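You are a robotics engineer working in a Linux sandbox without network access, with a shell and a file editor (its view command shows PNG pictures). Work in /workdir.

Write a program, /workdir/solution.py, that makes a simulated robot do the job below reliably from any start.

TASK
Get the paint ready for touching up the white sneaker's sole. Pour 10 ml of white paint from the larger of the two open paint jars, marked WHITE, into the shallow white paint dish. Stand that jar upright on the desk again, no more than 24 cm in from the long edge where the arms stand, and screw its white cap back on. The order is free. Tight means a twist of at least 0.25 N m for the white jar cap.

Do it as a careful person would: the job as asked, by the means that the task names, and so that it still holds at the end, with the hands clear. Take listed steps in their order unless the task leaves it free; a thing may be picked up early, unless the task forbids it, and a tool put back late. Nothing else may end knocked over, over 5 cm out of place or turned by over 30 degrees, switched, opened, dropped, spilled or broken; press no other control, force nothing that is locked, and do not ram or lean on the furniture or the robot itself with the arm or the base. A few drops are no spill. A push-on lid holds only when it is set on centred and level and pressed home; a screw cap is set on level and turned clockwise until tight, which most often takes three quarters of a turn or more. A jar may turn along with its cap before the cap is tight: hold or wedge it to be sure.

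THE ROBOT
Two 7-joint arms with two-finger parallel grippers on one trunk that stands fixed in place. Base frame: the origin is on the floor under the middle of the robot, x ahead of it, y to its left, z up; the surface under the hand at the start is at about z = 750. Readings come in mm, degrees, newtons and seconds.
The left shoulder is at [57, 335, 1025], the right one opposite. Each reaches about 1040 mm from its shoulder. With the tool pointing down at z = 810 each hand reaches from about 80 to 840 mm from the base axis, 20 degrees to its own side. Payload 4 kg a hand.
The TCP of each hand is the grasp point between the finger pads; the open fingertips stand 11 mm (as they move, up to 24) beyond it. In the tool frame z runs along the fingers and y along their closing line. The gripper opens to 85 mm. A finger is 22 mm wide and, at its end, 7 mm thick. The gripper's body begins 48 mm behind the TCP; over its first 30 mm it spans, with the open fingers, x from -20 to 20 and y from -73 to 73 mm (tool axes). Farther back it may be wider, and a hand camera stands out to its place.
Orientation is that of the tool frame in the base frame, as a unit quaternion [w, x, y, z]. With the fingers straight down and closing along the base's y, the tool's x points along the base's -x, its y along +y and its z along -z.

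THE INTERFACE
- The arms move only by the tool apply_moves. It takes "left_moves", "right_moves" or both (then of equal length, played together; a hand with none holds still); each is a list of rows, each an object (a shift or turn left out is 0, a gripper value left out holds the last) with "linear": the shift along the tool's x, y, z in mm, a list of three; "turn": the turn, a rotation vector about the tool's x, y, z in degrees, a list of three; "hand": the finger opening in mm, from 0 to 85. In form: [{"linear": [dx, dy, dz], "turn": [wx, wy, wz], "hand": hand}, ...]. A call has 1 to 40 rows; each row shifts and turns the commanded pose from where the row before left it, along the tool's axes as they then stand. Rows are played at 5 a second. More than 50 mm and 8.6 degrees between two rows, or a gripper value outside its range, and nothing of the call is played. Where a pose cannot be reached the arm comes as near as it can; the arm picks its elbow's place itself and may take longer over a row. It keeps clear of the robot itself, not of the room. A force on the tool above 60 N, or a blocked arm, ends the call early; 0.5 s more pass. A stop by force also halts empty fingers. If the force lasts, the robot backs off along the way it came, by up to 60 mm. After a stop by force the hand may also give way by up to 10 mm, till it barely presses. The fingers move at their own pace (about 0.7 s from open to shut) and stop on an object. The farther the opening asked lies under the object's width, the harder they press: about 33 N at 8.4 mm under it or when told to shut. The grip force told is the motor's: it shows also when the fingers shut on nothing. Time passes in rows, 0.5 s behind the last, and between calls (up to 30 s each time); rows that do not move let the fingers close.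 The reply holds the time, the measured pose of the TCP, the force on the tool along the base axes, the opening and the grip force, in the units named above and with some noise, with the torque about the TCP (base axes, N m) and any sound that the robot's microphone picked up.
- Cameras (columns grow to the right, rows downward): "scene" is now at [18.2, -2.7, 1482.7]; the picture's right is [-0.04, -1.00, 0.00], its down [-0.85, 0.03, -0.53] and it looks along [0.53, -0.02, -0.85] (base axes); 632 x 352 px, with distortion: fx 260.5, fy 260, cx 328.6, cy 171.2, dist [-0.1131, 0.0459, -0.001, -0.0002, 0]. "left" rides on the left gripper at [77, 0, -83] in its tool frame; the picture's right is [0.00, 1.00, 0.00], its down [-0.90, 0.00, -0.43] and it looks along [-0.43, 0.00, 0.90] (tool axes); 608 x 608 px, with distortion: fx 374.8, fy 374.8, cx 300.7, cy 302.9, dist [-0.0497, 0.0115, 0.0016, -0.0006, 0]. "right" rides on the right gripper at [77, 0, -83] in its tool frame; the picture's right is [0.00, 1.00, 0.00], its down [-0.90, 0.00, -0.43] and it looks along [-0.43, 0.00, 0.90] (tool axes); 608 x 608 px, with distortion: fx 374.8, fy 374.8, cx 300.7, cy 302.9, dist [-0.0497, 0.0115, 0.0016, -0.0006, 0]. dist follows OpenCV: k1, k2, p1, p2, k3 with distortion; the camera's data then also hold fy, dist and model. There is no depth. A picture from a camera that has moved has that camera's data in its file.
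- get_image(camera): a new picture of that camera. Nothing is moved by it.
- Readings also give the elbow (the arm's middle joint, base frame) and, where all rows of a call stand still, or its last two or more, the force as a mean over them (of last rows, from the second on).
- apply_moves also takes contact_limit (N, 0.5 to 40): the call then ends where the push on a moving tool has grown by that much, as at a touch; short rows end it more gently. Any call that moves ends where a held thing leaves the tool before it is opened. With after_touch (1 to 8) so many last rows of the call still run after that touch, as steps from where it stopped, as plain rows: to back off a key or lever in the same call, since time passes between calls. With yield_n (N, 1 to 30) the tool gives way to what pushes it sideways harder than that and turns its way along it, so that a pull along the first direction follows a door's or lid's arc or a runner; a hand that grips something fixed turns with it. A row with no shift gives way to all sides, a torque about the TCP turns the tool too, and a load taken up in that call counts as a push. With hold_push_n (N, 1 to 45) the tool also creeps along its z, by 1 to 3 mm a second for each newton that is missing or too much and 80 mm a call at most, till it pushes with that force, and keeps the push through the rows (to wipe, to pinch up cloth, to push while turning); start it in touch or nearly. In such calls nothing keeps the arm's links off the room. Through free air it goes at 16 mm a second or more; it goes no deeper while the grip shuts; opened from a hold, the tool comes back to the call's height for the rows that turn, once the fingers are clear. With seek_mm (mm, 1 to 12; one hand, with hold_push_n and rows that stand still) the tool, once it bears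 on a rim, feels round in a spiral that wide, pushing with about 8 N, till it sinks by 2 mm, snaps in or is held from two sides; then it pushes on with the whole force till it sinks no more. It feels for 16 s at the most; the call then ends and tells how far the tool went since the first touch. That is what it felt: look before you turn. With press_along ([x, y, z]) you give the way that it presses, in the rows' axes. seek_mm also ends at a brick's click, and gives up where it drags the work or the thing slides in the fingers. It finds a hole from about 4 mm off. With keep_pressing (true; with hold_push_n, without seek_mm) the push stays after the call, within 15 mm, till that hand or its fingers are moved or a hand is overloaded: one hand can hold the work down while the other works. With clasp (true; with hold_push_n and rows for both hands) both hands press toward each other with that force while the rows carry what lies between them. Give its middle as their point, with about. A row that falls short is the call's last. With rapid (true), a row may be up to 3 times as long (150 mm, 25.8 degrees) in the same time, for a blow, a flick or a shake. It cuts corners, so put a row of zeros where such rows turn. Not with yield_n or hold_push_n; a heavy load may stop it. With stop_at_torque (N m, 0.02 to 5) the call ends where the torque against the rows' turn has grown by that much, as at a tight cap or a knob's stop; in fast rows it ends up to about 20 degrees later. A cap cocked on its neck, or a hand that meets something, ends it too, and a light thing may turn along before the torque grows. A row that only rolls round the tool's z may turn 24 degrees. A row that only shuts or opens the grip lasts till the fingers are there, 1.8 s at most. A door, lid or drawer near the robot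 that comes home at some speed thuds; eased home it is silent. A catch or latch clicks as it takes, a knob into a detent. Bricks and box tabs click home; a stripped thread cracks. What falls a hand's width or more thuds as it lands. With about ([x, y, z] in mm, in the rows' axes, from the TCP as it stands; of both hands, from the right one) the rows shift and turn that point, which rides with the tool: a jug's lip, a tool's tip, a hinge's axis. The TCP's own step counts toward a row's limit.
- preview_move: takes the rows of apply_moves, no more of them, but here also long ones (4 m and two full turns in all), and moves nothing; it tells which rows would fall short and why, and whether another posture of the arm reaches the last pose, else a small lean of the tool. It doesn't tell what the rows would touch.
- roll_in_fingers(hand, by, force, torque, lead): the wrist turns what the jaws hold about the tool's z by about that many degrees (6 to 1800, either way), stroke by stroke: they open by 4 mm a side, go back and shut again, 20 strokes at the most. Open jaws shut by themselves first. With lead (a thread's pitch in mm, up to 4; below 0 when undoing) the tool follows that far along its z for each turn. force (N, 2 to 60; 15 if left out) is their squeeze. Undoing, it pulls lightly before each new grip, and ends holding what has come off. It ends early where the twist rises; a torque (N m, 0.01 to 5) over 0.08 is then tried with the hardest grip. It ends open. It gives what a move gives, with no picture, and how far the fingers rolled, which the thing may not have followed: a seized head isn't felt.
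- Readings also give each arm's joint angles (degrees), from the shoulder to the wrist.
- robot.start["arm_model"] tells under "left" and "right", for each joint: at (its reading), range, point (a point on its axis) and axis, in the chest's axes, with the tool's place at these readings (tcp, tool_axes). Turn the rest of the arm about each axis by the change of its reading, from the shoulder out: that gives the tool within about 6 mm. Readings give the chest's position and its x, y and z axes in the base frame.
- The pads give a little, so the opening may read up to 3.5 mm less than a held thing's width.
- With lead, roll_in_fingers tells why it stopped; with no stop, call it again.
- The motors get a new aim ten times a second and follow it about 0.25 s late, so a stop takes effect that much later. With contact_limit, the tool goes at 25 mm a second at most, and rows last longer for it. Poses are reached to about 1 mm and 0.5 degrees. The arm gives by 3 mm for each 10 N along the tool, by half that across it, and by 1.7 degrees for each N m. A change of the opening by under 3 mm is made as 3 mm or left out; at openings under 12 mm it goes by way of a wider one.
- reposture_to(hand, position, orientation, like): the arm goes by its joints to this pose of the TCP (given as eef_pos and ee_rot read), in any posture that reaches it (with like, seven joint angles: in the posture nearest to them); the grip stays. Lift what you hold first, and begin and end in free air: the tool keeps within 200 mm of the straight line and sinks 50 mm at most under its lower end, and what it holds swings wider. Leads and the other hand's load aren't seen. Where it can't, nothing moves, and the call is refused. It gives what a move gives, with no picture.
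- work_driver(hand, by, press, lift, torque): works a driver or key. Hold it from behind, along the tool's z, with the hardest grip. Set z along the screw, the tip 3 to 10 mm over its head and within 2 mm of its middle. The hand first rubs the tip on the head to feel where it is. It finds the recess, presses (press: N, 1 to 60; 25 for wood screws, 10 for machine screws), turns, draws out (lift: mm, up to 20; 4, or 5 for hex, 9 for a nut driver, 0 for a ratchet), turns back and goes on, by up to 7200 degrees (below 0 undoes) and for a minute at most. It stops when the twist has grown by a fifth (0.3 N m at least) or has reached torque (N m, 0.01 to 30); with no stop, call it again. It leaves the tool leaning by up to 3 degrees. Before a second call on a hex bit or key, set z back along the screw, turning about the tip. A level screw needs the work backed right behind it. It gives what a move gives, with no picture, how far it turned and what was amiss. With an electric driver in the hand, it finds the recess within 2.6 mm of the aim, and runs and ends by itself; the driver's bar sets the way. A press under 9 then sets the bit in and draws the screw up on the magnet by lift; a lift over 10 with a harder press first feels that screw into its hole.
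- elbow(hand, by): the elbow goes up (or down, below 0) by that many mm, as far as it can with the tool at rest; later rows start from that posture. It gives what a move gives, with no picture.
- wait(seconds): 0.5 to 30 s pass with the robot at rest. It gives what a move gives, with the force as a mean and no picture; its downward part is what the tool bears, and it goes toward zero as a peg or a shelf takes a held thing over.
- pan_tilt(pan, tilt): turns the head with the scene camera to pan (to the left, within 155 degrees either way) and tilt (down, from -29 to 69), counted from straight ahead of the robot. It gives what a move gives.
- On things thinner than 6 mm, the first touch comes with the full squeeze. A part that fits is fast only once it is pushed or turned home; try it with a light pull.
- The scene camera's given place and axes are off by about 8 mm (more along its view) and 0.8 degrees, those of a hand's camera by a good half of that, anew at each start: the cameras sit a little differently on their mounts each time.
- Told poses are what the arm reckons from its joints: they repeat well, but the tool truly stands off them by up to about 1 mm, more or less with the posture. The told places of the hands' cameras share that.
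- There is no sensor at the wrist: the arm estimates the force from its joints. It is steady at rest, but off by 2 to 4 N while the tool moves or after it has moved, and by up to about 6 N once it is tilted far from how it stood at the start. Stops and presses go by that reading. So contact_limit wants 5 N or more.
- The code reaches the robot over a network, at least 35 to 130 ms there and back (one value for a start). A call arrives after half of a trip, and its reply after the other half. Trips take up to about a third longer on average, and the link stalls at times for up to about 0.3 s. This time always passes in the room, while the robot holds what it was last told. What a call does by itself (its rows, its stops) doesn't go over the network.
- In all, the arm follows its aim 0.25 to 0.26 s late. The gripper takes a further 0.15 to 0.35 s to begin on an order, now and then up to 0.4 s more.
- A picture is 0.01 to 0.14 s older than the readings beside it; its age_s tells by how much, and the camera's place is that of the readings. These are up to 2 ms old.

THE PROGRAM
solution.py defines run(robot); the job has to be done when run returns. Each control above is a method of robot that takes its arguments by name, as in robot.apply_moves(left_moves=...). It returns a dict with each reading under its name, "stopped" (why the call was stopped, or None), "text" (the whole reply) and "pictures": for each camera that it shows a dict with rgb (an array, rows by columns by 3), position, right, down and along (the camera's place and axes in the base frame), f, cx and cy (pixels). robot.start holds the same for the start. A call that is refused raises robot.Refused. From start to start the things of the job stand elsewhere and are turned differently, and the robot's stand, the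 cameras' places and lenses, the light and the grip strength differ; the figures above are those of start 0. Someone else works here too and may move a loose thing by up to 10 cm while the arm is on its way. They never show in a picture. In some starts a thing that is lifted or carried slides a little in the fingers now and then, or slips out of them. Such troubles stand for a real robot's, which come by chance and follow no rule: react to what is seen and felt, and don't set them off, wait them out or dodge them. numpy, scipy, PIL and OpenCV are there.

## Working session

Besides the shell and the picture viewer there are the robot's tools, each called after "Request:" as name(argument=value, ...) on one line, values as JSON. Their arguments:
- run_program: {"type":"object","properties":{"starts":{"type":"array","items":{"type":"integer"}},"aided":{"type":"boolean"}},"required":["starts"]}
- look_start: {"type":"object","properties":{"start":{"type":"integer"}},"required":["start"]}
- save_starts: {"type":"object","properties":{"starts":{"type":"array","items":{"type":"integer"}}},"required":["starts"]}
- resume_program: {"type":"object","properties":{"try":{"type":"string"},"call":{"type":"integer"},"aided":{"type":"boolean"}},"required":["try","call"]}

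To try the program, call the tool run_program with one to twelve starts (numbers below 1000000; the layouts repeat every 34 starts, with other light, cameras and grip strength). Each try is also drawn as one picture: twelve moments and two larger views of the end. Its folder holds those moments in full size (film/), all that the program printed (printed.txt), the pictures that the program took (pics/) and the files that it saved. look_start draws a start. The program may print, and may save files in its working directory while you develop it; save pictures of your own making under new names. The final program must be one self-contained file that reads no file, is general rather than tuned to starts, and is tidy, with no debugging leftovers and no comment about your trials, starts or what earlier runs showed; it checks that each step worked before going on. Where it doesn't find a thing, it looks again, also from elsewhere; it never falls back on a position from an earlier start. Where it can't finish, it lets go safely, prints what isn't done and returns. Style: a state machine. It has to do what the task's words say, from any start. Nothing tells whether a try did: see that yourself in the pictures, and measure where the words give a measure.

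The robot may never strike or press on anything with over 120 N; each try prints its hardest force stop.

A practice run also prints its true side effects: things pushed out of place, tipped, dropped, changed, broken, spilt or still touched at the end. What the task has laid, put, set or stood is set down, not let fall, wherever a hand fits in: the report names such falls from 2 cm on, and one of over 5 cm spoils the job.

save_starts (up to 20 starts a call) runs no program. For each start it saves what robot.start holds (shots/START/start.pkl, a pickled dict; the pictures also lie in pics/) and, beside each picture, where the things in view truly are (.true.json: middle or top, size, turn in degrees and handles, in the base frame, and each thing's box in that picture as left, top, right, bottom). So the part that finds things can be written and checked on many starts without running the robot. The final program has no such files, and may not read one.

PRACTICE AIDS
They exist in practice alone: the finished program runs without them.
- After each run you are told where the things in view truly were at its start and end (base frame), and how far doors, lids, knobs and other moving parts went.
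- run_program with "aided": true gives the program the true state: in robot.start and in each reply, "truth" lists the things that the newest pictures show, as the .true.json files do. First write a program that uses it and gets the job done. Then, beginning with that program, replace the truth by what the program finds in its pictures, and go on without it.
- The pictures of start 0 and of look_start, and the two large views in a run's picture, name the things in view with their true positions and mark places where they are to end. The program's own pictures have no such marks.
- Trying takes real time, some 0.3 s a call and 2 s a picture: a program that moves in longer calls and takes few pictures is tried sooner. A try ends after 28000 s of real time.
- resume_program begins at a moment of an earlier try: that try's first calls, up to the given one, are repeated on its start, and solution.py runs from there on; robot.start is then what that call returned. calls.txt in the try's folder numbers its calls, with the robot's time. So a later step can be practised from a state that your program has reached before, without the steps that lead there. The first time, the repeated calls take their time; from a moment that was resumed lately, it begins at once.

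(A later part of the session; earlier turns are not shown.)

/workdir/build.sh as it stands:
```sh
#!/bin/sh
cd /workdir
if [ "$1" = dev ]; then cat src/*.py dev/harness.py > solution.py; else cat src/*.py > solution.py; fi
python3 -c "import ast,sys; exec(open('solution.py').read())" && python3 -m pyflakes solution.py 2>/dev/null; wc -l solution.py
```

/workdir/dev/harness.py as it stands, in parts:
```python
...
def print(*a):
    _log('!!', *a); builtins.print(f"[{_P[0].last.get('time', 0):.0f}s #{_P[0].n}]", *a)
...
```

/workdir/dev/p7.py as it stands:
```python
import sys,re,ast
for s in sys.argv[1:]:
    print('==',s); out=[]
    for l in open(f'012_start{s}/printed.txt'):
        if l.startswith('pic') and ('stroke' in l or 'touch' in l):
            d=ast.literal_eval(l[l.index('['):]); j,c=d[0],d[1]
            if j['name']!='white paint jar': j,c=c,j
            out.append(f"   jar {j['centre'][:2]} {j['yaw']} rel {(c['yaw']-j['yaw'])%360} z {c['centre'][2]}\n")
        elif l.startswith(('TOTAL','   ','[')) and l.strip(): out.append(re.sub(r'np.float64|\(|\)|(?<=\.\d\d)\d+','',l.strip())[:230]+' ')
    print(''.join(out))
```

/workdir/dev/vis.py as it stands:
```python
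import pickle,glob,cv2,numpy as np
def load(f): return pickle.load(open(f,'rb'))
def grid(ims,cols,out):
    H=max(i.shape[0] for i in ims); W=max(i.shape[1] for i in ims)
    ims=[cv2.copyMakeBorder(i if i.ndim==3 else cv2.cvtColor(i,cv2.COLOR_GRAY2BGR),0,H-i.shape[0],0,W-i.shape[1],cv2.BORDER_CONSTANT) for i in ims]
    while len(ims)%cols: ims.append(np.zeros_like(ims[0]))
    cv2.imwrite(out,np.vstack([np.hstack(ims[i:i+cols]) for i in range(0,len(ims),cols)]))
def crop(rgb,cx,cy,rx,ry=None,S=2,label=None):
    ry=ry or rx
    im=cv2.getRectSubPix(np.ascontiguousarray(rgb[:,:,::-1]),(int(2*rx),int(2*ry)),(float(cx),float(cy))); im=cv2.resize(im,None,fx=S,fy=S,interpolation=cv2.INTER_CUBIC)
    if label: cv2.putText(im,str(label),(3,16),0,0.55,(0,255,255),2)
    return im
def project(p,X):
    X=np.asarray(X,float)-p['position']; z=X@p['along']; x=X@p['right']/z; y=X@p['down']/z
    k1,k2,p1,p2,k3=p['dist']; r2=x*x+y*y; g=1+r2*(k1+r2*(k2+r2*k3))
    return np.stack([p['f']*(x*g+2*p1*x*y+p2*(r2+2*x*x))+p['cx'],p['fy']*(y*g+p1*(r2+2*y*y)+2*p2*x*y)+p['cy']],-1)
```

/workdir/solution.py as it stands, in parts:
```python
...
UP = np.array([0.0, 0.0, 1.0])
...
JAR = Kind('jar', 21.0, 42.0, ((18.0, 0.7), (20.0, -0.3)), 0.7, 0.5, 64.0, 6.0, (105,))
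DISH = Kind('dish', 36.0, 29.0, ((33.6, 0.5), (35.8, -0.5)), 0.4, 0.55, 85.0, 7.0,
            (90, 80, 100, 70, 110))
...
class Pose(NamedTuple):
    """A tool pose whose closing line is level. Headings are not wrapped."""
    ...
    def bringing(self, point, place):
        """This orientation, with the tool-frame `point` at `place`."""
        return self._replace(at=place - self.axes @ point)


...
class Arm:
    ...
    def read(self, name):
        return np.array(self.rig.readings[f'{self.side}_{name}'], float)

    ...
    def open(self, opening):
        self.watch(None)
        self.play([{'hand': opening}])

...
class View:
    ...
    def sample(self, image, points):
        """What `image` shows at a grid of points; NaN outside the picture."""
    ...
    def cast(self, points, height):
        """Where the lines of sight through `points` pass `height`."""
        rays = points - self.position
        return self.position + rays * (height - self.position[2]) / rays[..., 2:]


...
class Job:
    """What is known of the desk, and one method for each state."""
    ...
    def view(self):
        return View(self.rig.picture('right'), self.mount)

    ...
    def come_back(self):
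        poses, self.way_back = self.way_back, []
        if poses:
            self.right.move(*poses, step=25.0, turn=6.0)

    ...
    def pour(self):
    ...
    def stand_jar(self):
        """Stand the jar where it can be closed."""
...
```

View /workdir/v/m.png

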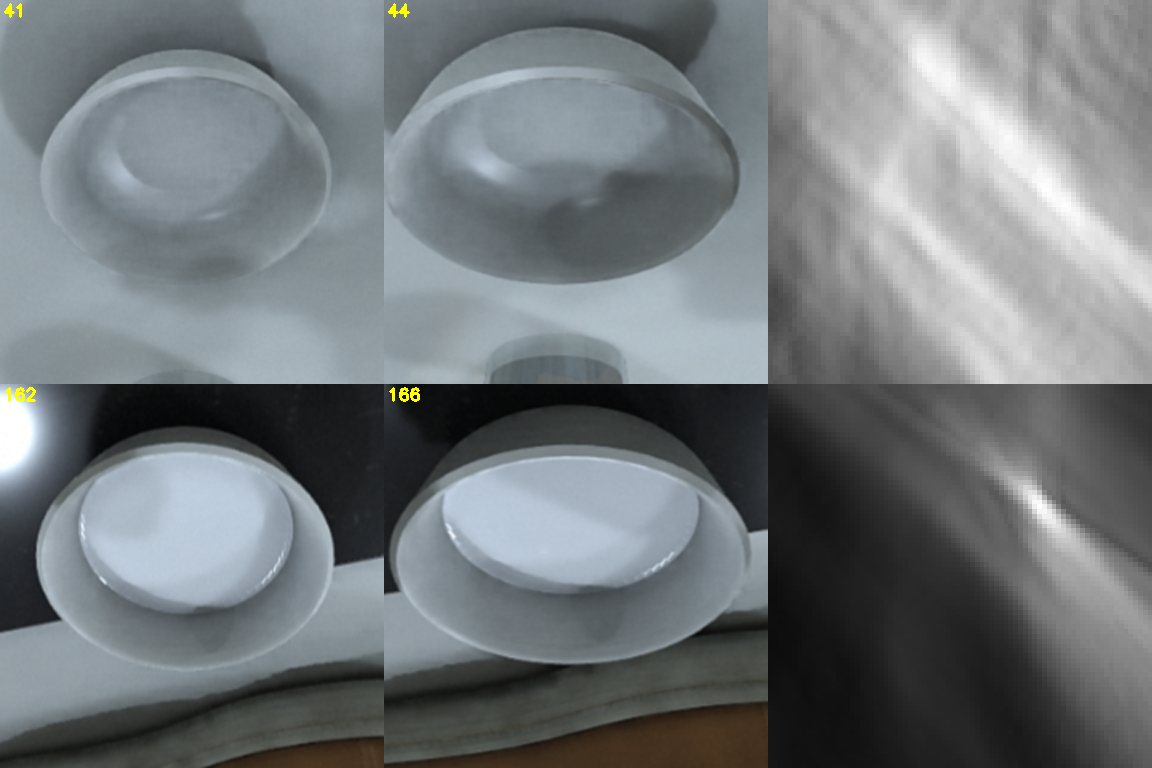

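```bash
cd /workdir; ls runs | tr '\n' ' '; echo; grep -rIl -i "ml\b" --include=*.txt --include=*.json --include=*.py . | grep -v solution.py | head -20; for f in dev/a*.py dev/b*.py dev/c[2-7].py dev/p7.py; do echo "--- $f: $(wc -l <$f) $(sed -n 2,3p $f | cut -c1-130 | tr '\n' '|')"; done; grep -n -i "dens\|1\.25\|DOSE" dev/src_v0/*.py dev/mock.py | head
```

```text
002_start1 004_start0 005_start0 006_start0 008_start12 008_start24 008_start33 009_start24 010_start0 010_start12 010_start24 010_start32 010_start33 010_start8 011_start13 011_start2 011_start31 011_start6 012_start0 012_start1 012_start13 012_start26 012_start27 013_start0 013_start12 013_start24 013_start33 013_start7 013_start8 014_start3 014_start4 014_start5 014_start7 014_start8 014_start9 015_start4 016_start4 017_start4 018_start9 019_start10 019_start4 020_start10 020_start4 021_start205 021_start206 021_start210 021_start215 021_start217 021_start218 021_start219 021_start220 022_start221 022_start222 022_start223 022_start224 022_start225 022_start226 022_start227 022_start229 022_start230 022_start231 022_start232 022_start233 
./src/40_job.py
./src/10_head.py
./dev/src_021/40_job.py
./dev/src_021/10_head.py
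./dev/e.py
./dev/solution_022.py
./dev/src_v0/10_head.py
./runs/013_start8/log.txt
./runs/013_start8/printed.txt
--- dev/a1.py: 19 from scipy.ndimage import map_coordinates, gaussian_filter|from scipy.optimize import minimize|
--- dev/a2.py: 24 import json,os,sys|def truth(s):|
--- dev/a3.py: 17 import sys,time|eps=float(sys.argv[1]); w=float(sys.argv[2])|
--- dev/a4.py: 16 np.set_printoptions(precision=2,suppress=True,linewidth=220)|prof={k:[] for k in ('jar','dish','cap')}|
--- dev/a5.py: 9 fs=['../runs/004_start0/p007_right_scale.pkl']+sorted(glob.glob('../runs/005_start0/p*scale.pkl'))[-1:]+sorted(glob.glob('../runs/|ims=[]|
--- dev/a6.py: 14 import itertools|fs=sorted(glob.glob('../runs/006_start0/p*left_pour*.pkl'))|
--- dev/a7.py: 4 for s in range(34):|    T=truth(s); e=T['edge']; yd=T['cap'][1]-205; d=load(f'../shots/{s}/start.pkl')|
--- dev/a8.py: 12 g=lambda s,t:sorted(glob.glob(f'../runs/010_start{s}/p*{t}.pkl'))|fs=[g(32,'left_seek')[0],g(0,'left_stroke')[0],g(0,'left_capped')[0],g(32,'heldjar')[0],g(32,'pour46')[-1],g(32,'pour64')[-1],g(8,|
--- dev/b1.py: 12 import sys|NAME = {'jar': 'white paint jar', 'dish': 'white paint dish', 'cap': 'white jar cap'}|
--- dev/b10.py: 6 M=pickle.load(open('mounts.pkl','rb'))|d=load(glob.glob('../runs/010_start8/p008*.pkl')[0])|
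--- dev/b11.py: 21 A=pickle.load(open('aligned.pkl','rb'))|L=[0]+[18]*16+[21,22,23,24,26,27,28,29,32,33,33,34,36,37,38,38,38,38,38]|
--- dev/b12.py: 11 M=pickle.load(open('mounts.pkl','rb')); L=pickle.load(open('labels.pkl','rb')); bad=0; P=[]|from a2 import truth|
--- dev/b13.py: 17 M={s:mount_of(s)[0] for s in (0,8,12,24,32,33)}; pickle.dump(M,open('mounts.pkl','wb'))|def tool(d):|
--- dev/b14.py: 7 ims=[]|for s in (0,8,32,33):|
--- dev/b2.py: 33 from sol import *|import time,sys|
--- dev/b3.py: 19 M={s:mount_of(s)[0] for s in (0,8,12,24,32,33)}|pickle.dump(M,open('mounts.pkl','wb'))|
--- dev/b4.py: 26 from a2 import truth|import os|
--- dev/b5.py: 12 M=pickle.load(open('mounts.pkl','rb')); ims=[]|for k in (JAR,DISH):|
--- dev/b6.py: 12 M=pickle.load(open('mounts.pkl','rb')); ims=[]|FR=np.array([[-1.,0,0],[0,-1.,0]])|
--- dev/b7.py: 19 M=pickle.load(open('mounts.pkl','rb')); FR=np.array([[-1.,0,0],[0,-1.,0]]); P={}|for s in (0,8,32,33):|
--- dev/b8.py: 9 ims=[]|for s,ns in ((8,range(44,54)),(32,range(45,52))):|
--- dev/b9.py: 24 d=load(glob.glob('../runs/010_start8/p047*.pkl')[0]); pic=d['pic']|half=[(237,84),(275,92),(289,115),(305,118),(322,172),(345,176),(412,203),(432,232),(486,272),(486,333)]|
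--- dev/c2.py: 33 from c1 import *|import ast|
--- dev/c3.py: 49 src()|sheet,View,apart=S['sheet'],S['View'],S['apart']|
--- dev/c4.py: 5 ims=[]|for run,n in (('019_start10',214),('019_start10',239),('019_start4',301)):|
--- dev/c5.py: 43 src()|sheet,View,apart,toward=S['sheet'],S['View'],S['apart'],S['toward']|
--- dev/c6.py: 25 src()|sheet,View,apart,toward=S['sheet'],S['View'],S['apart'],S['toward']|
--- dev/c7.py: 18 src()|View,apart=S['View'],S['apart']|
--- dev/p7.py: 10 for s in sys.argv[1:]:|    print('==',s); out=[]|
```

```bash
cd /workdir; ls runs/010_start8 | tr '\n' ' '; echo; cat runs/010_start8/printed.txt | cut -c1-200 | sed -n 1,200p | grep -n -i "pour\|dish" | head -40; cat dev/a6.py; ls runs/006_start0 | tr '\n' ' '
```

```text
calls.txt film film.png p001_right_survey.pkl p002_right_survey.pkl p003_right_survey.pkl p004_right_cal.pkl p005_right_cal.pkl p006_right_cal.pkl p007_right_cal.pkl p008_right_scale.pkl p009_right_predish.pkl p010_right_predish.pkl p011_right_predish.pkl p012_right_gripdish.pkl p013_right_helddish.pkl p014_right_overscale.pkl p015_right_putdish.pkl p016_right_tare.pkl p017_right_prejar.pkl p018_right_gripjar.pkl p019_right_heldjar.pkl p020_right_pour00.pkl p021_right_pour20.pkl p022_right_pour28.pkl p023_right_pour28.pkl p024_right_pour28.pkl p025_right_pour28.pkl p026_right_pour34.pkl p027_right_pour34.pkl p028_right_pour34.pkl p029_right_pour34.pkl p030_right_pour40.pkl p031_right_pour40.pkl p032_right_pour40.pkl p033_right_pour40.pkl p034_right_pour46.pkl p035_right_pour46.pkl p036_right_pour46.pkl p037_right_pour46.pkl p038_right_pour52.pkl p039_right_pour52.pkl p040_right_pour52.pkl p041_right_pour52.pkl p042_right_pour58.pkl p043_right_pour58.pkl p044_right_pour58.pkl p045_right_pour58.pkl p046_right_pour64.pkl p047_right_pour64.pkl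 p048_right_pour64.pkl p049_right_pour64.pkl p050_right_back20.pkl p051_right_back20.pkl p052_right_back00.pkl p053_right_back00.pkl p054_right_heldjar.pkl p055_right_putjar.pkl p056_right_precap.pkl p057_right_gripcap.pkl p058_right_heldcap.pkl p059_right_jarwithcap.pkl p060_left_lefthold.pkl p061_left_lefthold.pkl p062_right_jarwithcap.pkl p063_left_above.pkl p064_left_touch.pkl p065_left_seek.pkl p066_left_stroke.pkl p067_left_capped.pkl p068_right_capped.pkl p069_left_capped.pkl p070_right_predish.pkl p071_right_helddish.pkl p072_right_putdish.pkl pics printed.txt solution.py 
3:pic 1 survey [('paint jar', [408.0, -10.0, 771.0], 0), ('paint dish', [382.0, -356.0, 764.0], 0)]
5:pic 2 survey [('paint jar', [408.0, -10.0, 771.0], 0), ('paint dish', [382.0, -356.0, 764.0], 0), ('jar cap', [330.0, 130.0, 756.0], 0)]
7:pic 3 survey [('paint jar', [408.0, -10.0, 771.0], 0), ('paint dish', [382.0, -356.0, 764.0], 0), ('jar cap', [330.0, 130.0, 756.0], 0)]
9:pic 4 cal [('paint jar', [408.0, -10.0, 771.0], 0), ('paint dish', [382.0, -356.0, 764.0], 0), ('jar cap', [330.0, 130.0, 756.0], 0)]
11:pic 5 cal [('paint jar', [408.0, -10.0, 771.0], 0), ('paint dish', [382.0, -356.0, 764.0], 0), ('jar cap', [330.0, 130.0, 756.0], 0)]
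13:pic 6 cal [('paint jar', [408.0, -10.0, 771.0], 0), ('paint dish', [382.0, -356.0, 764.0], 0), ('jar cap', [330.0, 130.0, 756.0], 0)]
15:pic 7 cal [('paint jar', [408.0, -10.0, 771.0], 0), ('paint dish', [382.0, -356.0, 764.0], 0), ('jar cap', [330.0, 130.0, 756.0], 0)]
17:pic 8 scale [('paint jar', [408.0, -10.0, 771.0], 0), ('paint dish', [382.0, -356.0, 764.0], 0)]
19:pic 9 predish [('paint jar', [408.0, -10.0, 771.0], 0), ('paint dish', [407.0, -389.0, 764.0], 0)]
21:pic 10 predish [('paint jar', [408.0, -10.0, 771.0], 0), ('paint dish', [413.0, -396.0, 764.0], 0)]
23:pic 11 predish [('paint jar', [408.0, -10.0, 771.0], 0), ('paint dish', [413.0, -396.0, 764.0], 0)]
29:pic 12 gripdish [('paint jar', [408.0, -10.0, 771.0], 0), ('paint dish', [413.0, -396.0, 764.0], 0)]
31:pic 13 helddish [('paint jar', [408.0, -10.0, 771.0], 0), ('paint dish', [413.0, -396.0, 776.0], 1)]
33:pic 14 overscale [('paint jar', [408.0, -10.0, 771.0], 0), ('paint dish', [590.0, -749.0, 793.0], 0)]
38:pic 15 putdish [('paint jar', [408.0, -10.0, 771.0], 0), ('paint dish', [591.0, -749.0, 782.0], 0)]
40:pic 16 tare [('paint jar', [408.0, -10.0, 771.0], 0), ('paint dish', [591.0, -749.0, 782.0], 0)]
42:pic 17 prejar [('paint jar', [408.0, -10.0, 771.0], 0), ('paint dish', [591.0, -749.0, 782.0], 0), ('jar cap', [330.0, 130.0, 756.0], 0)]
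48:pic 18 gripjar [('paint jar', [408.0, -9.0, 771.0], 1), ('paint dish', [591.0, -749.0, 782.0], 0), ('jar cap', [330.0, 130.0, 756.0], 0)]
50:pic 19 heldjar [('paint jar', [408.0, -10.0, 783.0], 1), ('paint dish', [591.0, -749.0, 782.0], 0), ('jar cap', [330.0, 130.0, 756.0], 0)]
54:pic 20 pour00 [('paint jar', [583.0, -767.0, 828.0], 0), ('paint dish', [591.0, -749.0, 782.0], 0)]
56:pic 21 pour20 [('paint jar', [586.0, -769.0, 833.0], 20), ('paint dish', [591.0, -749.0, 782.0], 0)]
58:pic 22 pour28 [('paint jar', [586.0, -768.0, 832.0], 28), ('paint dish', [591.0, -749.0, 782.0], 0)]
59:pic 23 pour28 [('paint jar', [586.0, -768.0, 832.0], 28), ('paint dish', [591.0, -749.0, 782.0], 0)]
60:pic 24 pour28 [('paint jar', [586.0, -768.0, 832.0], 28), ('paint dish', [591.0, -749.0, 782.0], 0)]
61:pic 25 pour28 [('paint jar', [586.0, -768.0, 832.0], 28), ('paint dish', [591.0, -749.0, 782.0], 0)]
63:pic 26 pour34 [('paint jar', [585.0, -768.0, 833.0], 35), ('paint dish', [591.0, -749.0, 782.0], 0)]
64:pic 27 pour34 [('paint jar', [585.0, -768.0, 834.0], 35), ('paint dish', [591.0, -749.0, 782.0], 0)]
65:pic 28 pour34 [('paint jar', [585.0, -768.0, 834.0], 35), ('paint dish', [591.0, -749.0, 782.0], 0)]
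66:pic 29 pour34 [('paint jar', [585.0, -768.0, 834.0], 35), ('paint dish', [591.0, -749.0, 782.0], 0)]
68:pic 30 pour40 [('paint jar', [587.0, -767.0, 835.0], 40), ('paint dish', [591.0, -749.0, 782.0], 0)]
69:pic 31 pour40 [('paint jar', [587.0, -767.0, 835.0], 40), ('paint dish', [591.0, -749.0, 782.0], 0)]
70:pic 32 pour40 [('paint jar', [587.0, -767.0, 835.0], 40), ('paint dish', [591.0, -749.0, 782.0], 0)]
71:pic 33 pour40 [('paint jar', [587.0, -767.0, 834.0], 40), ('paint dish', [591.0, -749.0, 782.0], 0)]
73:pic 34 pour46 [('paint jar', [587.0, -767.0, 834.0], 46), ('paint dish', [591.0, -749.0, 782.0], 0)]
74:pic 35 pour46 [('paint jar', [587.0, -767.0, 834.0], 46), ('paint dish', [591.0, -749.0, 782.0], 0)]
75:pic 36 pour46 [('paint jar', [587.0, -767.0, 834.0], 46), ('paint dish', [591.0, -749.0, 782.0], 0)]
76:pic 37 pour46 [('paint jar', [587.0, -767.0, 834.0], 46), ('paint dish', [591.0, -749.0, 782.0], 0)]
78:pic 38 pour52 [('paint jar', [586.0, -765.0, 833.0], 52), ('paint dish', [591.0, -749.0, 782.0], 0)]
79:pic 39 pour52 [('paint jar', [587.0, -765.0, 833.0], 52), ('paint dish', [591.0, -749.0, 782.0], 0)]
80:pic 40 pour52 [('paint jar', [587.0, -765.0, 833.0], 52), ('paint dish', [591.0, -749.0, 782.0], 0)]
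from vis import *; from lib0 import *
import itertools
fs=sorted(glob.glob('../runs/006_start0/p*left_pour*.pkl'))
ims=[]
for f in [fs[-5],fs[-3],fs[-1],fs[-7]]:
    d=load(f); p=d['pic']; L=d['last']; P=np.array(L['right_eef_pos']); R=rot_of(L['right_ee_rot'])
    im=np.ascontiguousarray(np.clip((p['rgb'][:,:,::-1]/255.)**0.55*255,0,255).astype(np.uint8))
    c=np.array([77,0,-83.]); a=np.array([-.43,0,.903]); r=np.array([0,1,0.]); dn=np.array([-.903,0,-.43])
    V={k:P+R@(c+a*k[0]+r*k[1]+dn*k[2]) for k in itertools.product((0,-25),(-15,15),(-15,15))}
    for k in V:
        for m in V:
            if sum(x!=y for x,y in zip(k,m))==1: cv2.line(im,tuple(project(p,V[k]).astype(int)),tuple(project(p,V[m]).astype(int)),(0,255,0),1)
    ims.append(im)
grid(ims,2,'../v/m.png')
calls.txt film film.png p001_right_scale0.pkl p002_right_lvl0.pkl p003_right_pour25a.pkl p004_left_pour25a.pkl p005_right_pour25b.pkl p006_left_pour25b.pkl p007_right_scale25.pkl p008_right_lvl25.pkl p009_right_pour30a.pkl p010_left_pour30a.pkl p011_right_pour30b.pkl p012_left_pour30b.pkl p013_right_scale30.pkl p014_right_lvl30.pkl p015_right_pour35a.pkl p016_left_pour35a.pkl p017_right_pour35b.pkl p018_left_pour35b.pkl p019_right_scale35.pkl p020_right_lvl35.pkl p021_right_pour40a.pkl p022_left_pour40a.pkl p023_right_pour40b.pkl p024_left_pour40b.pkl p025_right_scale40.pkl p026_right_lvl40.pkl p027_right_pour45a.pkl p028_left_pour45a.pkl p029_right_pour45b.pkl p030_left_pour45b.pkl p031_right_scale45.pkl p032_right_lvl45.pkl p033_right_pour50a.pkl p034_left_pour50a.pkl p035_right_pour50b.pkl p036_left_pour50b.pkl p037_right_scale50.pkl p038_right_lvl50.pkl p039_right_pour55a.pkl p040_left_pour55a.pkl p041_right_pour55b.pkl p042_left_pour55b.pkl p043_right_scale55.pkl p044_right_lvl55.pkl p045_right_pour60a.pkl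 p046_left_pour60a.pkl p047_right_pour60b.pkl p048_left_pour60b.pkl p049_right_scale60.pkl p050_right_lvl60.pkl p051_right_pour65a.pkl p052_left_pour65a.pkl p053_right_pour65b.pkl p054_left_pour65b.pkl p055_right_scale65.pkl p056_right_lvl65.pkl p057_right_pour70a.pkl p058_left_pour70a.pkl p059_right_pour70b.pkl p060_left_pour70b.pkl p061_right_scale70.pkl p062_right_lvl70.pkl p063_right_pour80a.pkl p064_left_pour80a.pkl p065_right_pour80b.pkl p066_left_pour80b.pkl p067_right_scale80.pkl p068_right_lvl80.pkl p069_right_pour100a.pkl p070_left_pour100a.pkl p071_right_pour100b.pkl p072_left_pour100b.pkl p073_right_scale100.pkl p074_right_lvl100.pkl pics printed.txt solution.py 
```

```bash
cd /workdir/dev; cat > t4.py <<'E'
from vis import *
g=lambda t:sorted(glob.glob(f'../runs/006_start0/p*{t}.pkl'))[0]
ims=[]
for t in (0,45,50,55,60,65,70,80,100):
    a=load(g(f'right_lvl{t}'))['pic']; b=load(g(f'right_scale{t}'))['pic']
    ims.append(np.hstack([cv2.resize(a['rgb'][:,:,::-1],(260,260)),cv2.resize(b['rgb'][:,:,::-1],(260,260))]))
grid(ims,3,'../v/m.png')
E
python3 t4.py; tail -40 ../runs/006_start0/solution.py
```

```text
    g.go('right', [J[0], J[1]-60, 900], tool_rot(90, 90))
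    R = tool_rot(90, 45)
    g.go('right', J-R[:,2]*70, R)
    off = lambda R: R[:,2]*(-4) + [0,0,2]
    g.go('right', J+off(R), R, step=15)
    g.grip('right', 0)
    g.go('right', J+off(R)+[0,0,60], R, step=15)
    look('left', D+[0,0,15], 230, 15, -75)
    S = np.array([640, -700, 789.])
    for th in [0, 25, 30, 35, 40, 45, 50, 55, 60, 65, 70, 80, 100]:
        hd = 60; f = np.array([np.cos(np.radians(hd)), np.sin(np.radians(hd)), 0]); R0 = tool_rot(hd, 45)
        lip_t = R0.T@(f*19.5+[0,0,21]-off(R0))
        def at(t):
            R = tool_rot(hd, 45+t); lip = np.array([D[0], D[1], 0])-5*f+[0,0,789+42*max(0.1,np.cos(np.radians(t)))]
            return lip-R@lip_t, R
        if th:
            g.go('right', at(0)[0]+[0,0,30], at(0)[1], step=30)
            g.go('right', *at(th-15), step=10, turn=4)
            g.go('right', *at(th), step=10, turn=2)
            print('TH', th, g.last['right_ee_rot'])
            tr(g.pic('right', f'pour{th}a')); g.pic('left', f'pour{th}a')
            g.last = robot.wait(seconds=8); print(g.last['text'][-200:])
            g.pic('right', f'pour{th}b'); g.pic('left', f'pour{th}b')
            g.go('right', *at(th-15), step=10, turn=5)
            g.go('right', at(0)[0]+[0,0,10], at(0)[1], step=10, turn=5)
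        g.go('right', [380, -300, 880], tool_rot(60,45), step=30)
        g.go('right', [400, -700, 860], tool_rot(0,45), step=30)
        R = tool_rot(0,45)
        g.go('right', S+off(R)+[0,0,20], R, step=30)
        g.go('right', S+off(R)+[0,0,-1], R, step=8)
        g.grip('right', 85)
        g.go('right', S+off(R)-R[:,2]*70); r = g.pic('right', f'scale{th}'); tr(r)
        S = np.array(thing(r, 'white paint jar')['centre'])
        g.go('right', S+[-50,0,25], tool_rot(0,25)); g.pic('right', f'lvl{th}')
        g.go('right', S+off(R)-R[:,2]*50, R)
        g.go('right', S+off(R), R, step=15)
        g.grip('right', 0)
        g.go('right', S+off(R)+[0,0,50], R, step=15)
        g.go('right', [400, -700, 860], tool_rot(0,45), step=30)
        g.go('right', [380, -300, 880], tool_rot(60,45), step=30)
```

View /workdir/v/m.png

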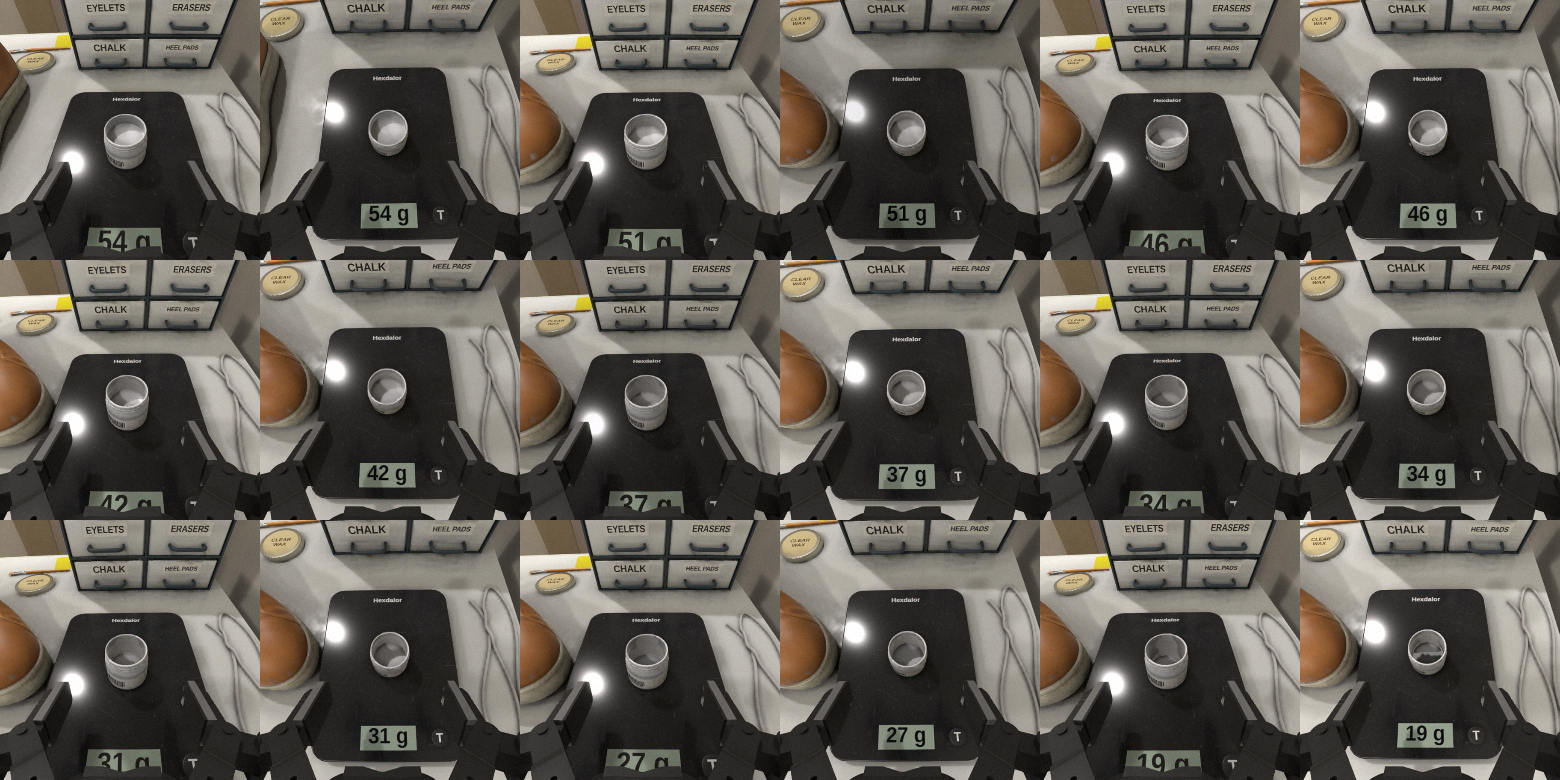

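```bash
cd /workdir/dev; cat > t5.py <<'E'
from vis import *
M={}; exec(open('../solution.py').read(),M)
g=lambda t:sorted(glob.glob(f'../runs/006_start0/p*{t}.pkl'))[0]
mounts=pickle.load(open('mounts.pkl','rb')); mount=np.array(mounts[0])
H=np.arange(-1,36,0.25); R=np.arange(15,22,0.1); S=M['toward'](np.arange(0,360,3.))
ims=[]
for t,m in zip((0,45,50,55,60,65,70,80,100),(54,51,46,42,37,34,31,27,19)):
    tot=np.zeros((len(H),len(R))); row=[]
    for kind in ('scale','lvl'):
        p=load(g(f'right_{kind}{t}'))['pic']; v=M['View'](p,mount)
        top=M['spot_near'](v,M['JAR'],np.array([640,-700,810.])); top=M['fit_rim'](v,M['JAR'],top)
        for i,h in enumerate(H):
            P=top+(h-42)*M['UP']+R[:,None,None]*S
            vis=M['apart'](v.cast(P,top[2]),top)<16.5
            gr=np.nan_to_num(v.sample(v.shade,P-0.25*M['UP']-0.3*S)-v.sample(v.shade,P+0.25*M['UP']+0.3*S))
            tot[i]+=(np.sign(gr)*np.log1p(np.abs(gr)/0.02)*vis).sum(1)/np.maximum(vis.sum(1),25)
        if kind=='scale':
            u=project(p,top); im=crop(p['rgb'],u[0],u[1],52,S=2.5,label=m); ims.append((255*(im/255.)**0.7).astype(np.uint8))
    i,j=np.unravel_index(tot.argmax(),tot.shape)
    print(m,'best h',H[i],'r',round(R[j],1),' h at r=18,18.5,19:',[H[tot[:,k].argmax()] for k in (30,35,40)], round(tot.max(),2))
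    ims.append(cv2.resize((255*np.clip(tot/tot.max(),0,1)).astype(np.uint8)[::-1],(260,260),interpolation=cv2.INTER_NEAREST))
grid(ims,6,'../v/m.png')
E
python3 t5.py
```

```text
54 best h 33.0 r 15.1  h at r=18,18.5,19: [np.float64(24.5), np.float64(23.75), np.float64(22.75)] 2.17
51 best h 25.5 r 16.5  h at r=18,18.5,19: [np.float64(22.5), np.float64(21.75), np.float64(19.75)] 3.05
46 best h 21.75 r 17.0  h at r=18,18.5,19: [np.float64(19.75), np.float64(19.0), np.float64(17.25)] 3.05
42 best h 19.25 r 17.6  h at r=18,18.5,19: [np.float64(18.5), np.float64(17.0), np.float64(15.5)] 2.99
37 best h 15.25 r 17.9  h at r=18,18.5,19: [np.float64(15.25), np.float64(13.75), np.float64(12.25)] 2.79
34 best h 14.75 r 17.3  h at r=18,18.5,19: [np.float64(13.0), np.float64(11.75), np.float64(10.5)] 2.72
31 best h 13.0 r 16.9  h at r=18,18.5,19: [np.float64(10.25), np.float64(9.25), np.float64(7.75)] 2.8
27 best h 9.75 r 16.3  h at r=18,18.5,19: [np.float64(7.0), np.float64(5.75), np.float64(4.75)] 2.1
19 best h 5.75 r 17.2  h at r=18,18.5,19: [np.float64(4.25), np.float64(3.0), np.float64(1.75)] 2.97
```

View /workdir/v/m.png

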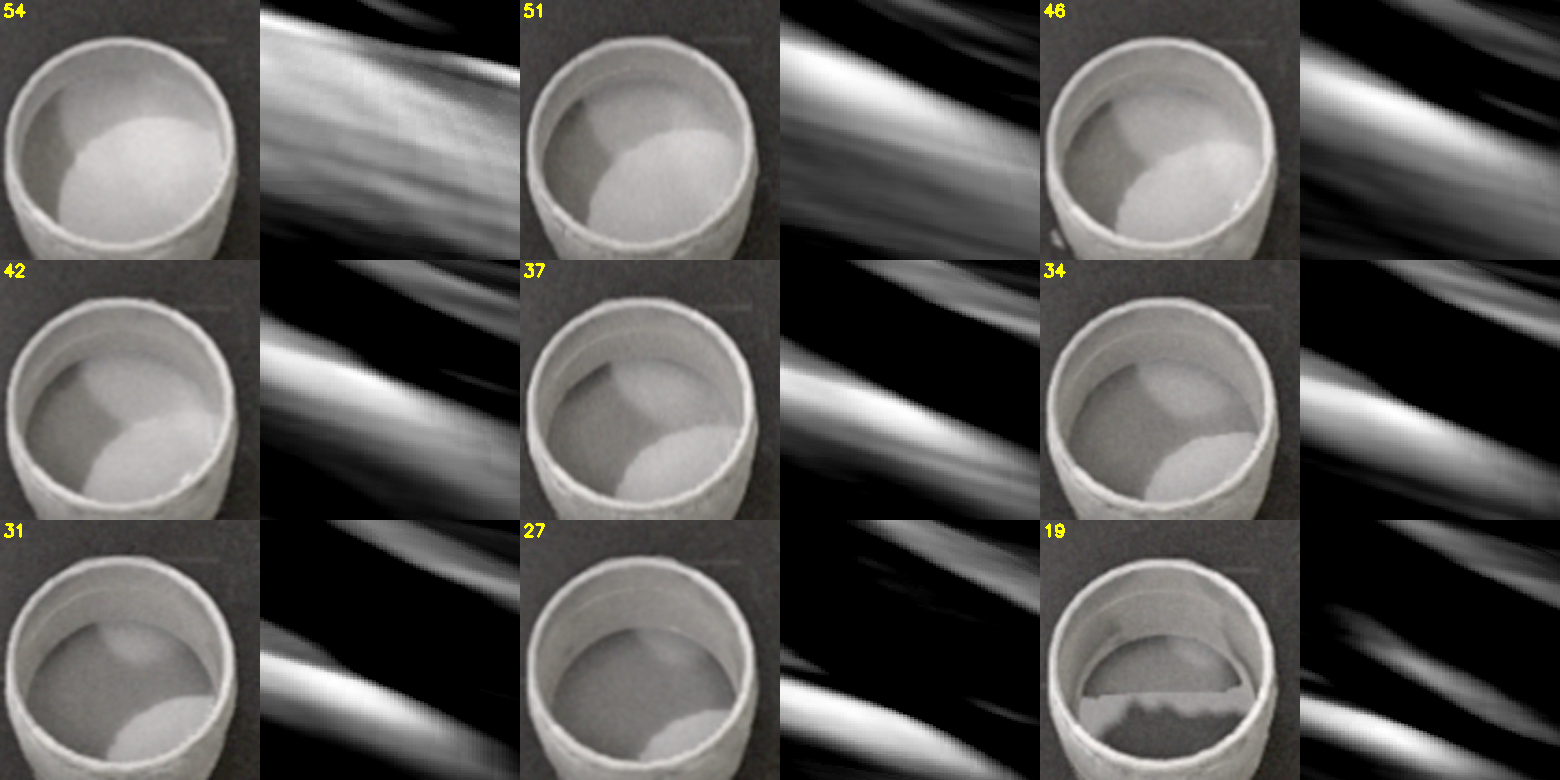

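```bash
cd /workdir; cat > dev/exp_density.py <<'E'


def run(robot):
    global DOSE
    import pickle
    job = Job(robot)
    for step in (job.calibrate, job.find_scale, job.survey, job.dish_to_scale, job.survey):
        step()
    out = []
    def looks(label):
        top = job.tops[DISH]
        for k, heading in enumerate((-90.0, -150.0, -30.0, -90.0)):
            pose = Pose(top, heading, 90.0).bringing(np.array([55.0 if k == 3 else 20.0, 0.0, 60.0]), top)
            (job.right.move if k else job.right.travel)(pose, still=2, opening=85.0)
            out.append((label, 'dish', top, job.mount, job.view().picture))
        top = job.tops[JAR]
        for k, heading in enumerate((-90.0, 0.0, 90.0)):
            pose = Pose(top, heading, 90.0).bringing(np.array([45.0, 0.0, 40.0]), top)
            (job.right.move if k else job.right.travel)(pose, still=2, opening=85.0)
            out.append((label, 'jar', top, job.mount, job.view().picture))
        pickle.dump(out, open('looks.pkl', 'wb'))
    looks(0)
    for DOSE in (4.5, 8.5, 12.5, 18.5, 25.5):
        try:
            job.pour()
        except Trouble as t:
            print(t); job.come_back()
        job.stand_jar()
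        print(DOSE, job.grams - job.tare, job.tilt)
        looks(job.grams - job.tare)
E
cat src/*.py dev/exp_density.py > solution.py
```

```text
(no output)
```

Request:
run_program(starts=[225], aided=true)

```text
start 225: the program ran to its end; ended at 605 s after 383 calls; force stops 0; side effects: paint dish was pushed out of place; picture: runs/023_start225/film.png
truly, at the start (base frame, mm): white paint jar middle [430.0, 49.0, 771.0], turned -4.0 degrees; white paint dish middle [386.0, -224.0, 764.0], turned -80.0 degrees; bare desk edge top [330.0, 25.0, 750.0], turned 180.0 degrees; red paint brush middle [484.0, -332.0, 838.0], turned 179.0 degrees; yellow paint brush middle [484.0, -319.0, 837.0], turned -178.0 degrees; brush pot middle [505.0, -325.0, 800.0], turned 180.0 degrees; wax dauber middle [492.0, -242.0, 785.0], turned 180.0 degrees; rinsing cup middle [496.0, -163.0, 793.0], turned 180.0 degrees; yellow jar cap middle [484.0, 246.0, 789.0], turned -90.0 degrees; red jar cap middle [547.0, 266.0, 789.0], turned -90.0 degrees; black jar cap middle [486.0, 322.0, 789.0], turned -90.0 degrees; yellow paint jar middle [484.0, 246.0, 771.0], turned -90.0 degrees; green jar cap middle [610.0, 278.0, 789.0], turned -90.0 degrees; red paint jar middle [547.0, 266.0, 771.0], turned -90.0 degrees; open wax tin middle [590.0, -295.0, 760.0], turned 180.0 degrees; black paint jar middle [486.0, 322.0, 771.0], turned -90.0 degrees
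truly, at the end (base frame, mm): white paint jar middle [315.0, 69.0, 771.0], turned 165.0 degrees; bare desk edge top [330.0, 25.0, 750.0], turned 180.0 degrees; middle desk drawer middle [309.0, 25.0, 633.0], slid to 0.0 (shut 0.0, open 220.0); white jar cap middle [330.0, 230.0, 756.0], turned 180.0 degrees; rinsing cup middle [496.0, -163.0, 793.0], turned 180.0 degrees; folded cleaning cloth middle [555.0, 110.0, 753.0], its own corners [[617.0, 180.0, 751.0], [610.0, 180.0, 753.0], [611.0, 176.0, 754.0], [615.0, 173.0, 756.0]], 27% lying open; yellow jar cap middle [484.0, 246.0, 789.0], turned -90.0 degrees; yellow paint jar middle [484.0, 246.0, 771.0], turned -90.0 degrees; black jar cap middle [486.0, 322.0, 789.0], turned -90.0 degrees; sponge middle [520.0, 530.0, 766.0]; small spray bottle middle [530.0, 670.0, 862.0], turned -150.0 degrees; wax dauber middle [492.0, -242.0, 785.0], turned 180.0 degrees; black paint jar middle [486.0, 322.0, 771.0], turned -90.0 degrees; red jar cap middle [547.0, 266.0, 789.0], turned -90.0 degrees; red paint jar middle [547.0, 266.0, 771.0], turned -90.0 degrees; yellow paint brush middle [484.0, -319.0, 837.0], turned -178.0 degrees
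truly, parts that move: small spray bottle trigger turns from 0 (shut) to 20 (open) degrees: -0 at the start, -0 to -0 on the way, -0 at the end; middle desk drawer slides from 0 (shut) to 220 (open) mm: 0 at the start, 0 to 0 on the way, 0 at the end; kitchen scale tare button slides from 0 (shut) to 2 (open) mm: -0 at the start, -0 to -0 on the way, -0 at the end; spare caps drawer slides from 0 (shut) to 120 (open) mm: 0 at the start, 0 to 0 on the way, 0 at the end; wedges drawer slides from 0 (shut) to 120 (open) mm: 0 at the start, 0 to 0 on the way, 0 at the end; eyelets drawer slides from 0 (shut) to 120 (open) mm: 0 at the start, 0 to 0 on the way, 0 at the end; right desk drawer slides from 0 (shut) to 220 (open) mm: 0 at the start, 0 to 0 on the way, 0 at the end; chalk drawer slides from 0 (shut) to 120 (open) mm: 0 at the start, 0 to 0 on the way, 0 at the end
4.5 4 52.0
8.5 8 58.0
12.5 12 63.0
18.5 18 73.0
no more paint runs out
25.5 24 91.0
```

```bash
cd /workdir; ./build.sh; cd dev; cat > t6.py <<'E'
from vis import *
M={}; exec(open('../solution.py').read(),M)
L=load('../runs/023_start225/looks.pkl'); ims=[]
for m,k,top,mount,p in L:
    if k=='dish':
        u=project(p,top); ims.append(crop(p['rgb'],u[0],u[1]-10,115,S=1.1,label=m))
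grid([ims[4*j+i] for i in range(4) for j in range(6)],6,'../v/m.png')
E
python3 t6.py
```

```text
1192 solution.py
```

View /workdir/v/m.png

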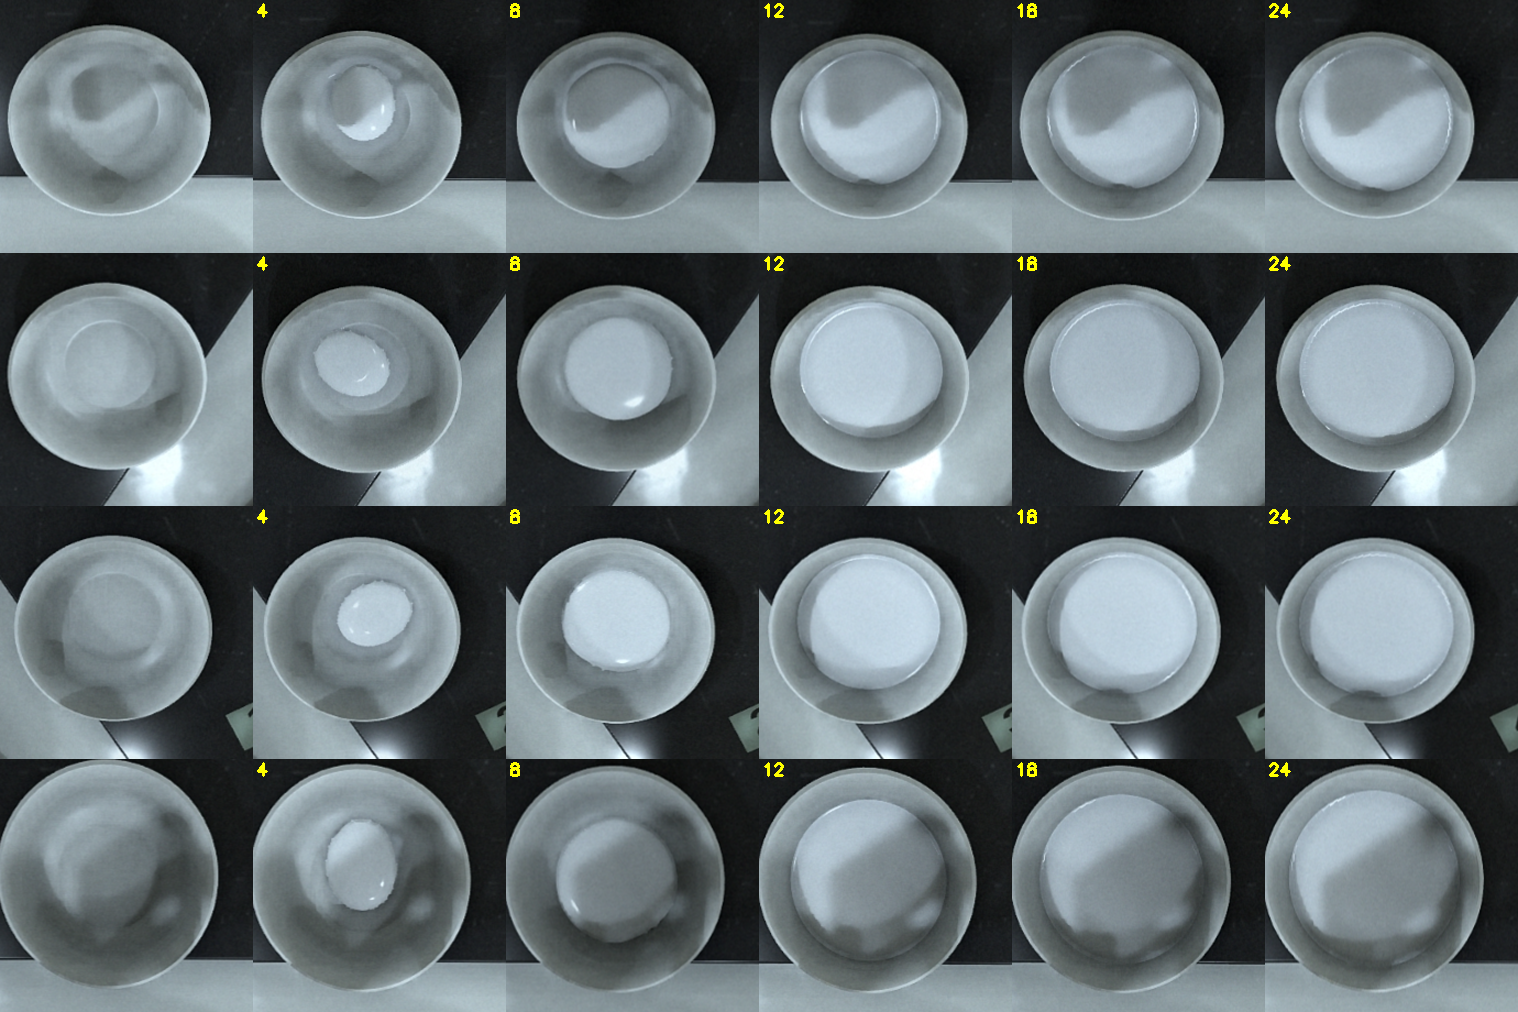

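```bash
cd /workdir/dev; cat > t7.py <<'E'
from vis import *
M={}; exec(open('../solution.py').read(),M)
L=load('../runs/023_start225/looks.pkl'); S=M['toward'](np.arange(0,360,2.)); UP=M['UP']; ims=[]
for what,K,H,R,lim in (('dish',M['DISH'],np.arange(2,22,0.1),np.arange(14,33,0.1),32),('jar',M['JAR'],np.arange(0,36,0.1),np.arange(15,22,0.05),17)):
  for mass in (0,4,8,12,18,24):
    tot=np.zeros((len(H),len(R))); each=[]
    for m,k,top,mount,p in L:
        if k!=what or m!=mass: continue
        v=M['View'](p,mount); top=M['fit_rim'](v,K,M['spot_near'](v,K,top)); one=np.zeros_like(tot)
        for i,h in enumerate(H):
            P=top+(h-K.height)*UP+R[:,None,None]*S
            vis=M['apart'](v.cast(P,top[2]),top)<lim
            g=np.nan_to_num(v.sample(v.shade,P+0.3*S)-v.sample(v.shade,P-0.3*S))
            one[i]=(np.log1p(np.abs(g)/0.02)*vis).sum(1)/np.maximum(vis.sum(1),90)
        tot+=one; i,j=np.unravel_index(one.argmax(),one.shape); each.append((round(float(H[i]),1),round(float(R[j]),1)))
    i,j=np.unravel_index(tot.argmax(),tot.shape); print(what,mass,'h %.1f r %.2f'%(H[i],R[j]),each)
    ims.append(cv2.resize((255*tot/tot.max()).astype(np.uint8)[::-1],(250,250)))
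for m,k,top,mount,p in L[4::7]:
    u=project(p,top); ims.append((255*(crop(p['rgb'],u[0],u[1],78,S=1.6,label=m)/255.)**0.7).astype(np.uint8))
grid(ims,6,'../v/m.png')
E
python3 t7.py
```

```text
dish 0 h 5.6 r 19.20 [(7.8, 19.2), (7.3, 18.5), (10.2, 19.3), (14.9, 18.7)]
dish 4 h 5.5 r 19.20 [(4.7, 19.2), (6.0, 19.2), (9.8, 19.4), (5.4, 20.0)]
dish 8 h 11.6 r 21.50 [(8.2, 22.4), (11.9, 21.6), (11.0, 21.5), (15.2, 21.2)]
dish 12 h 14.2 r 28.30 [(13.7, 28.3), (14.5, 28.3), (14.5, 28.2), (15.1, 28.1)]
dish 18 h 16.2 r 29.20 [(14.8, 29.6), (16.5, 29.2), (16.3, 29.2), (17.9, 28.9)]
dish 24 h 17.9 r 30.00 [(17.2, 30.2), (18.3, 30.0), (18.1, 29.9), (19.3, 29.7)]
jar 0 h 26.4 r 18.90 [(26.7, 18.9), (26.6, 18.9), (25.9, 19.0)]
jar 4 h 23.2 r 19.00 [(22.7, 19.2), (24.3, 18.6), (23.6, 19.1)]
jar 8 h 20.2 r 19.30 [(19.7, 19.4), (19.8, 19.4), (21.2, 19.1)]
jar 12 h 17.1 r 19.35 [(16.8, 19.4), (16.8, 19.4), (19.0, 19.0)]
jar 18 h 13.3 r 19.35 [(12.9, 19.4), (11.7, 19.8), (14.9, 19.1)]
jar 24 h 6.5 r 19.85 [(8.6, 19.5), (6.5, 19.9), (5.3, 19.9)]
```

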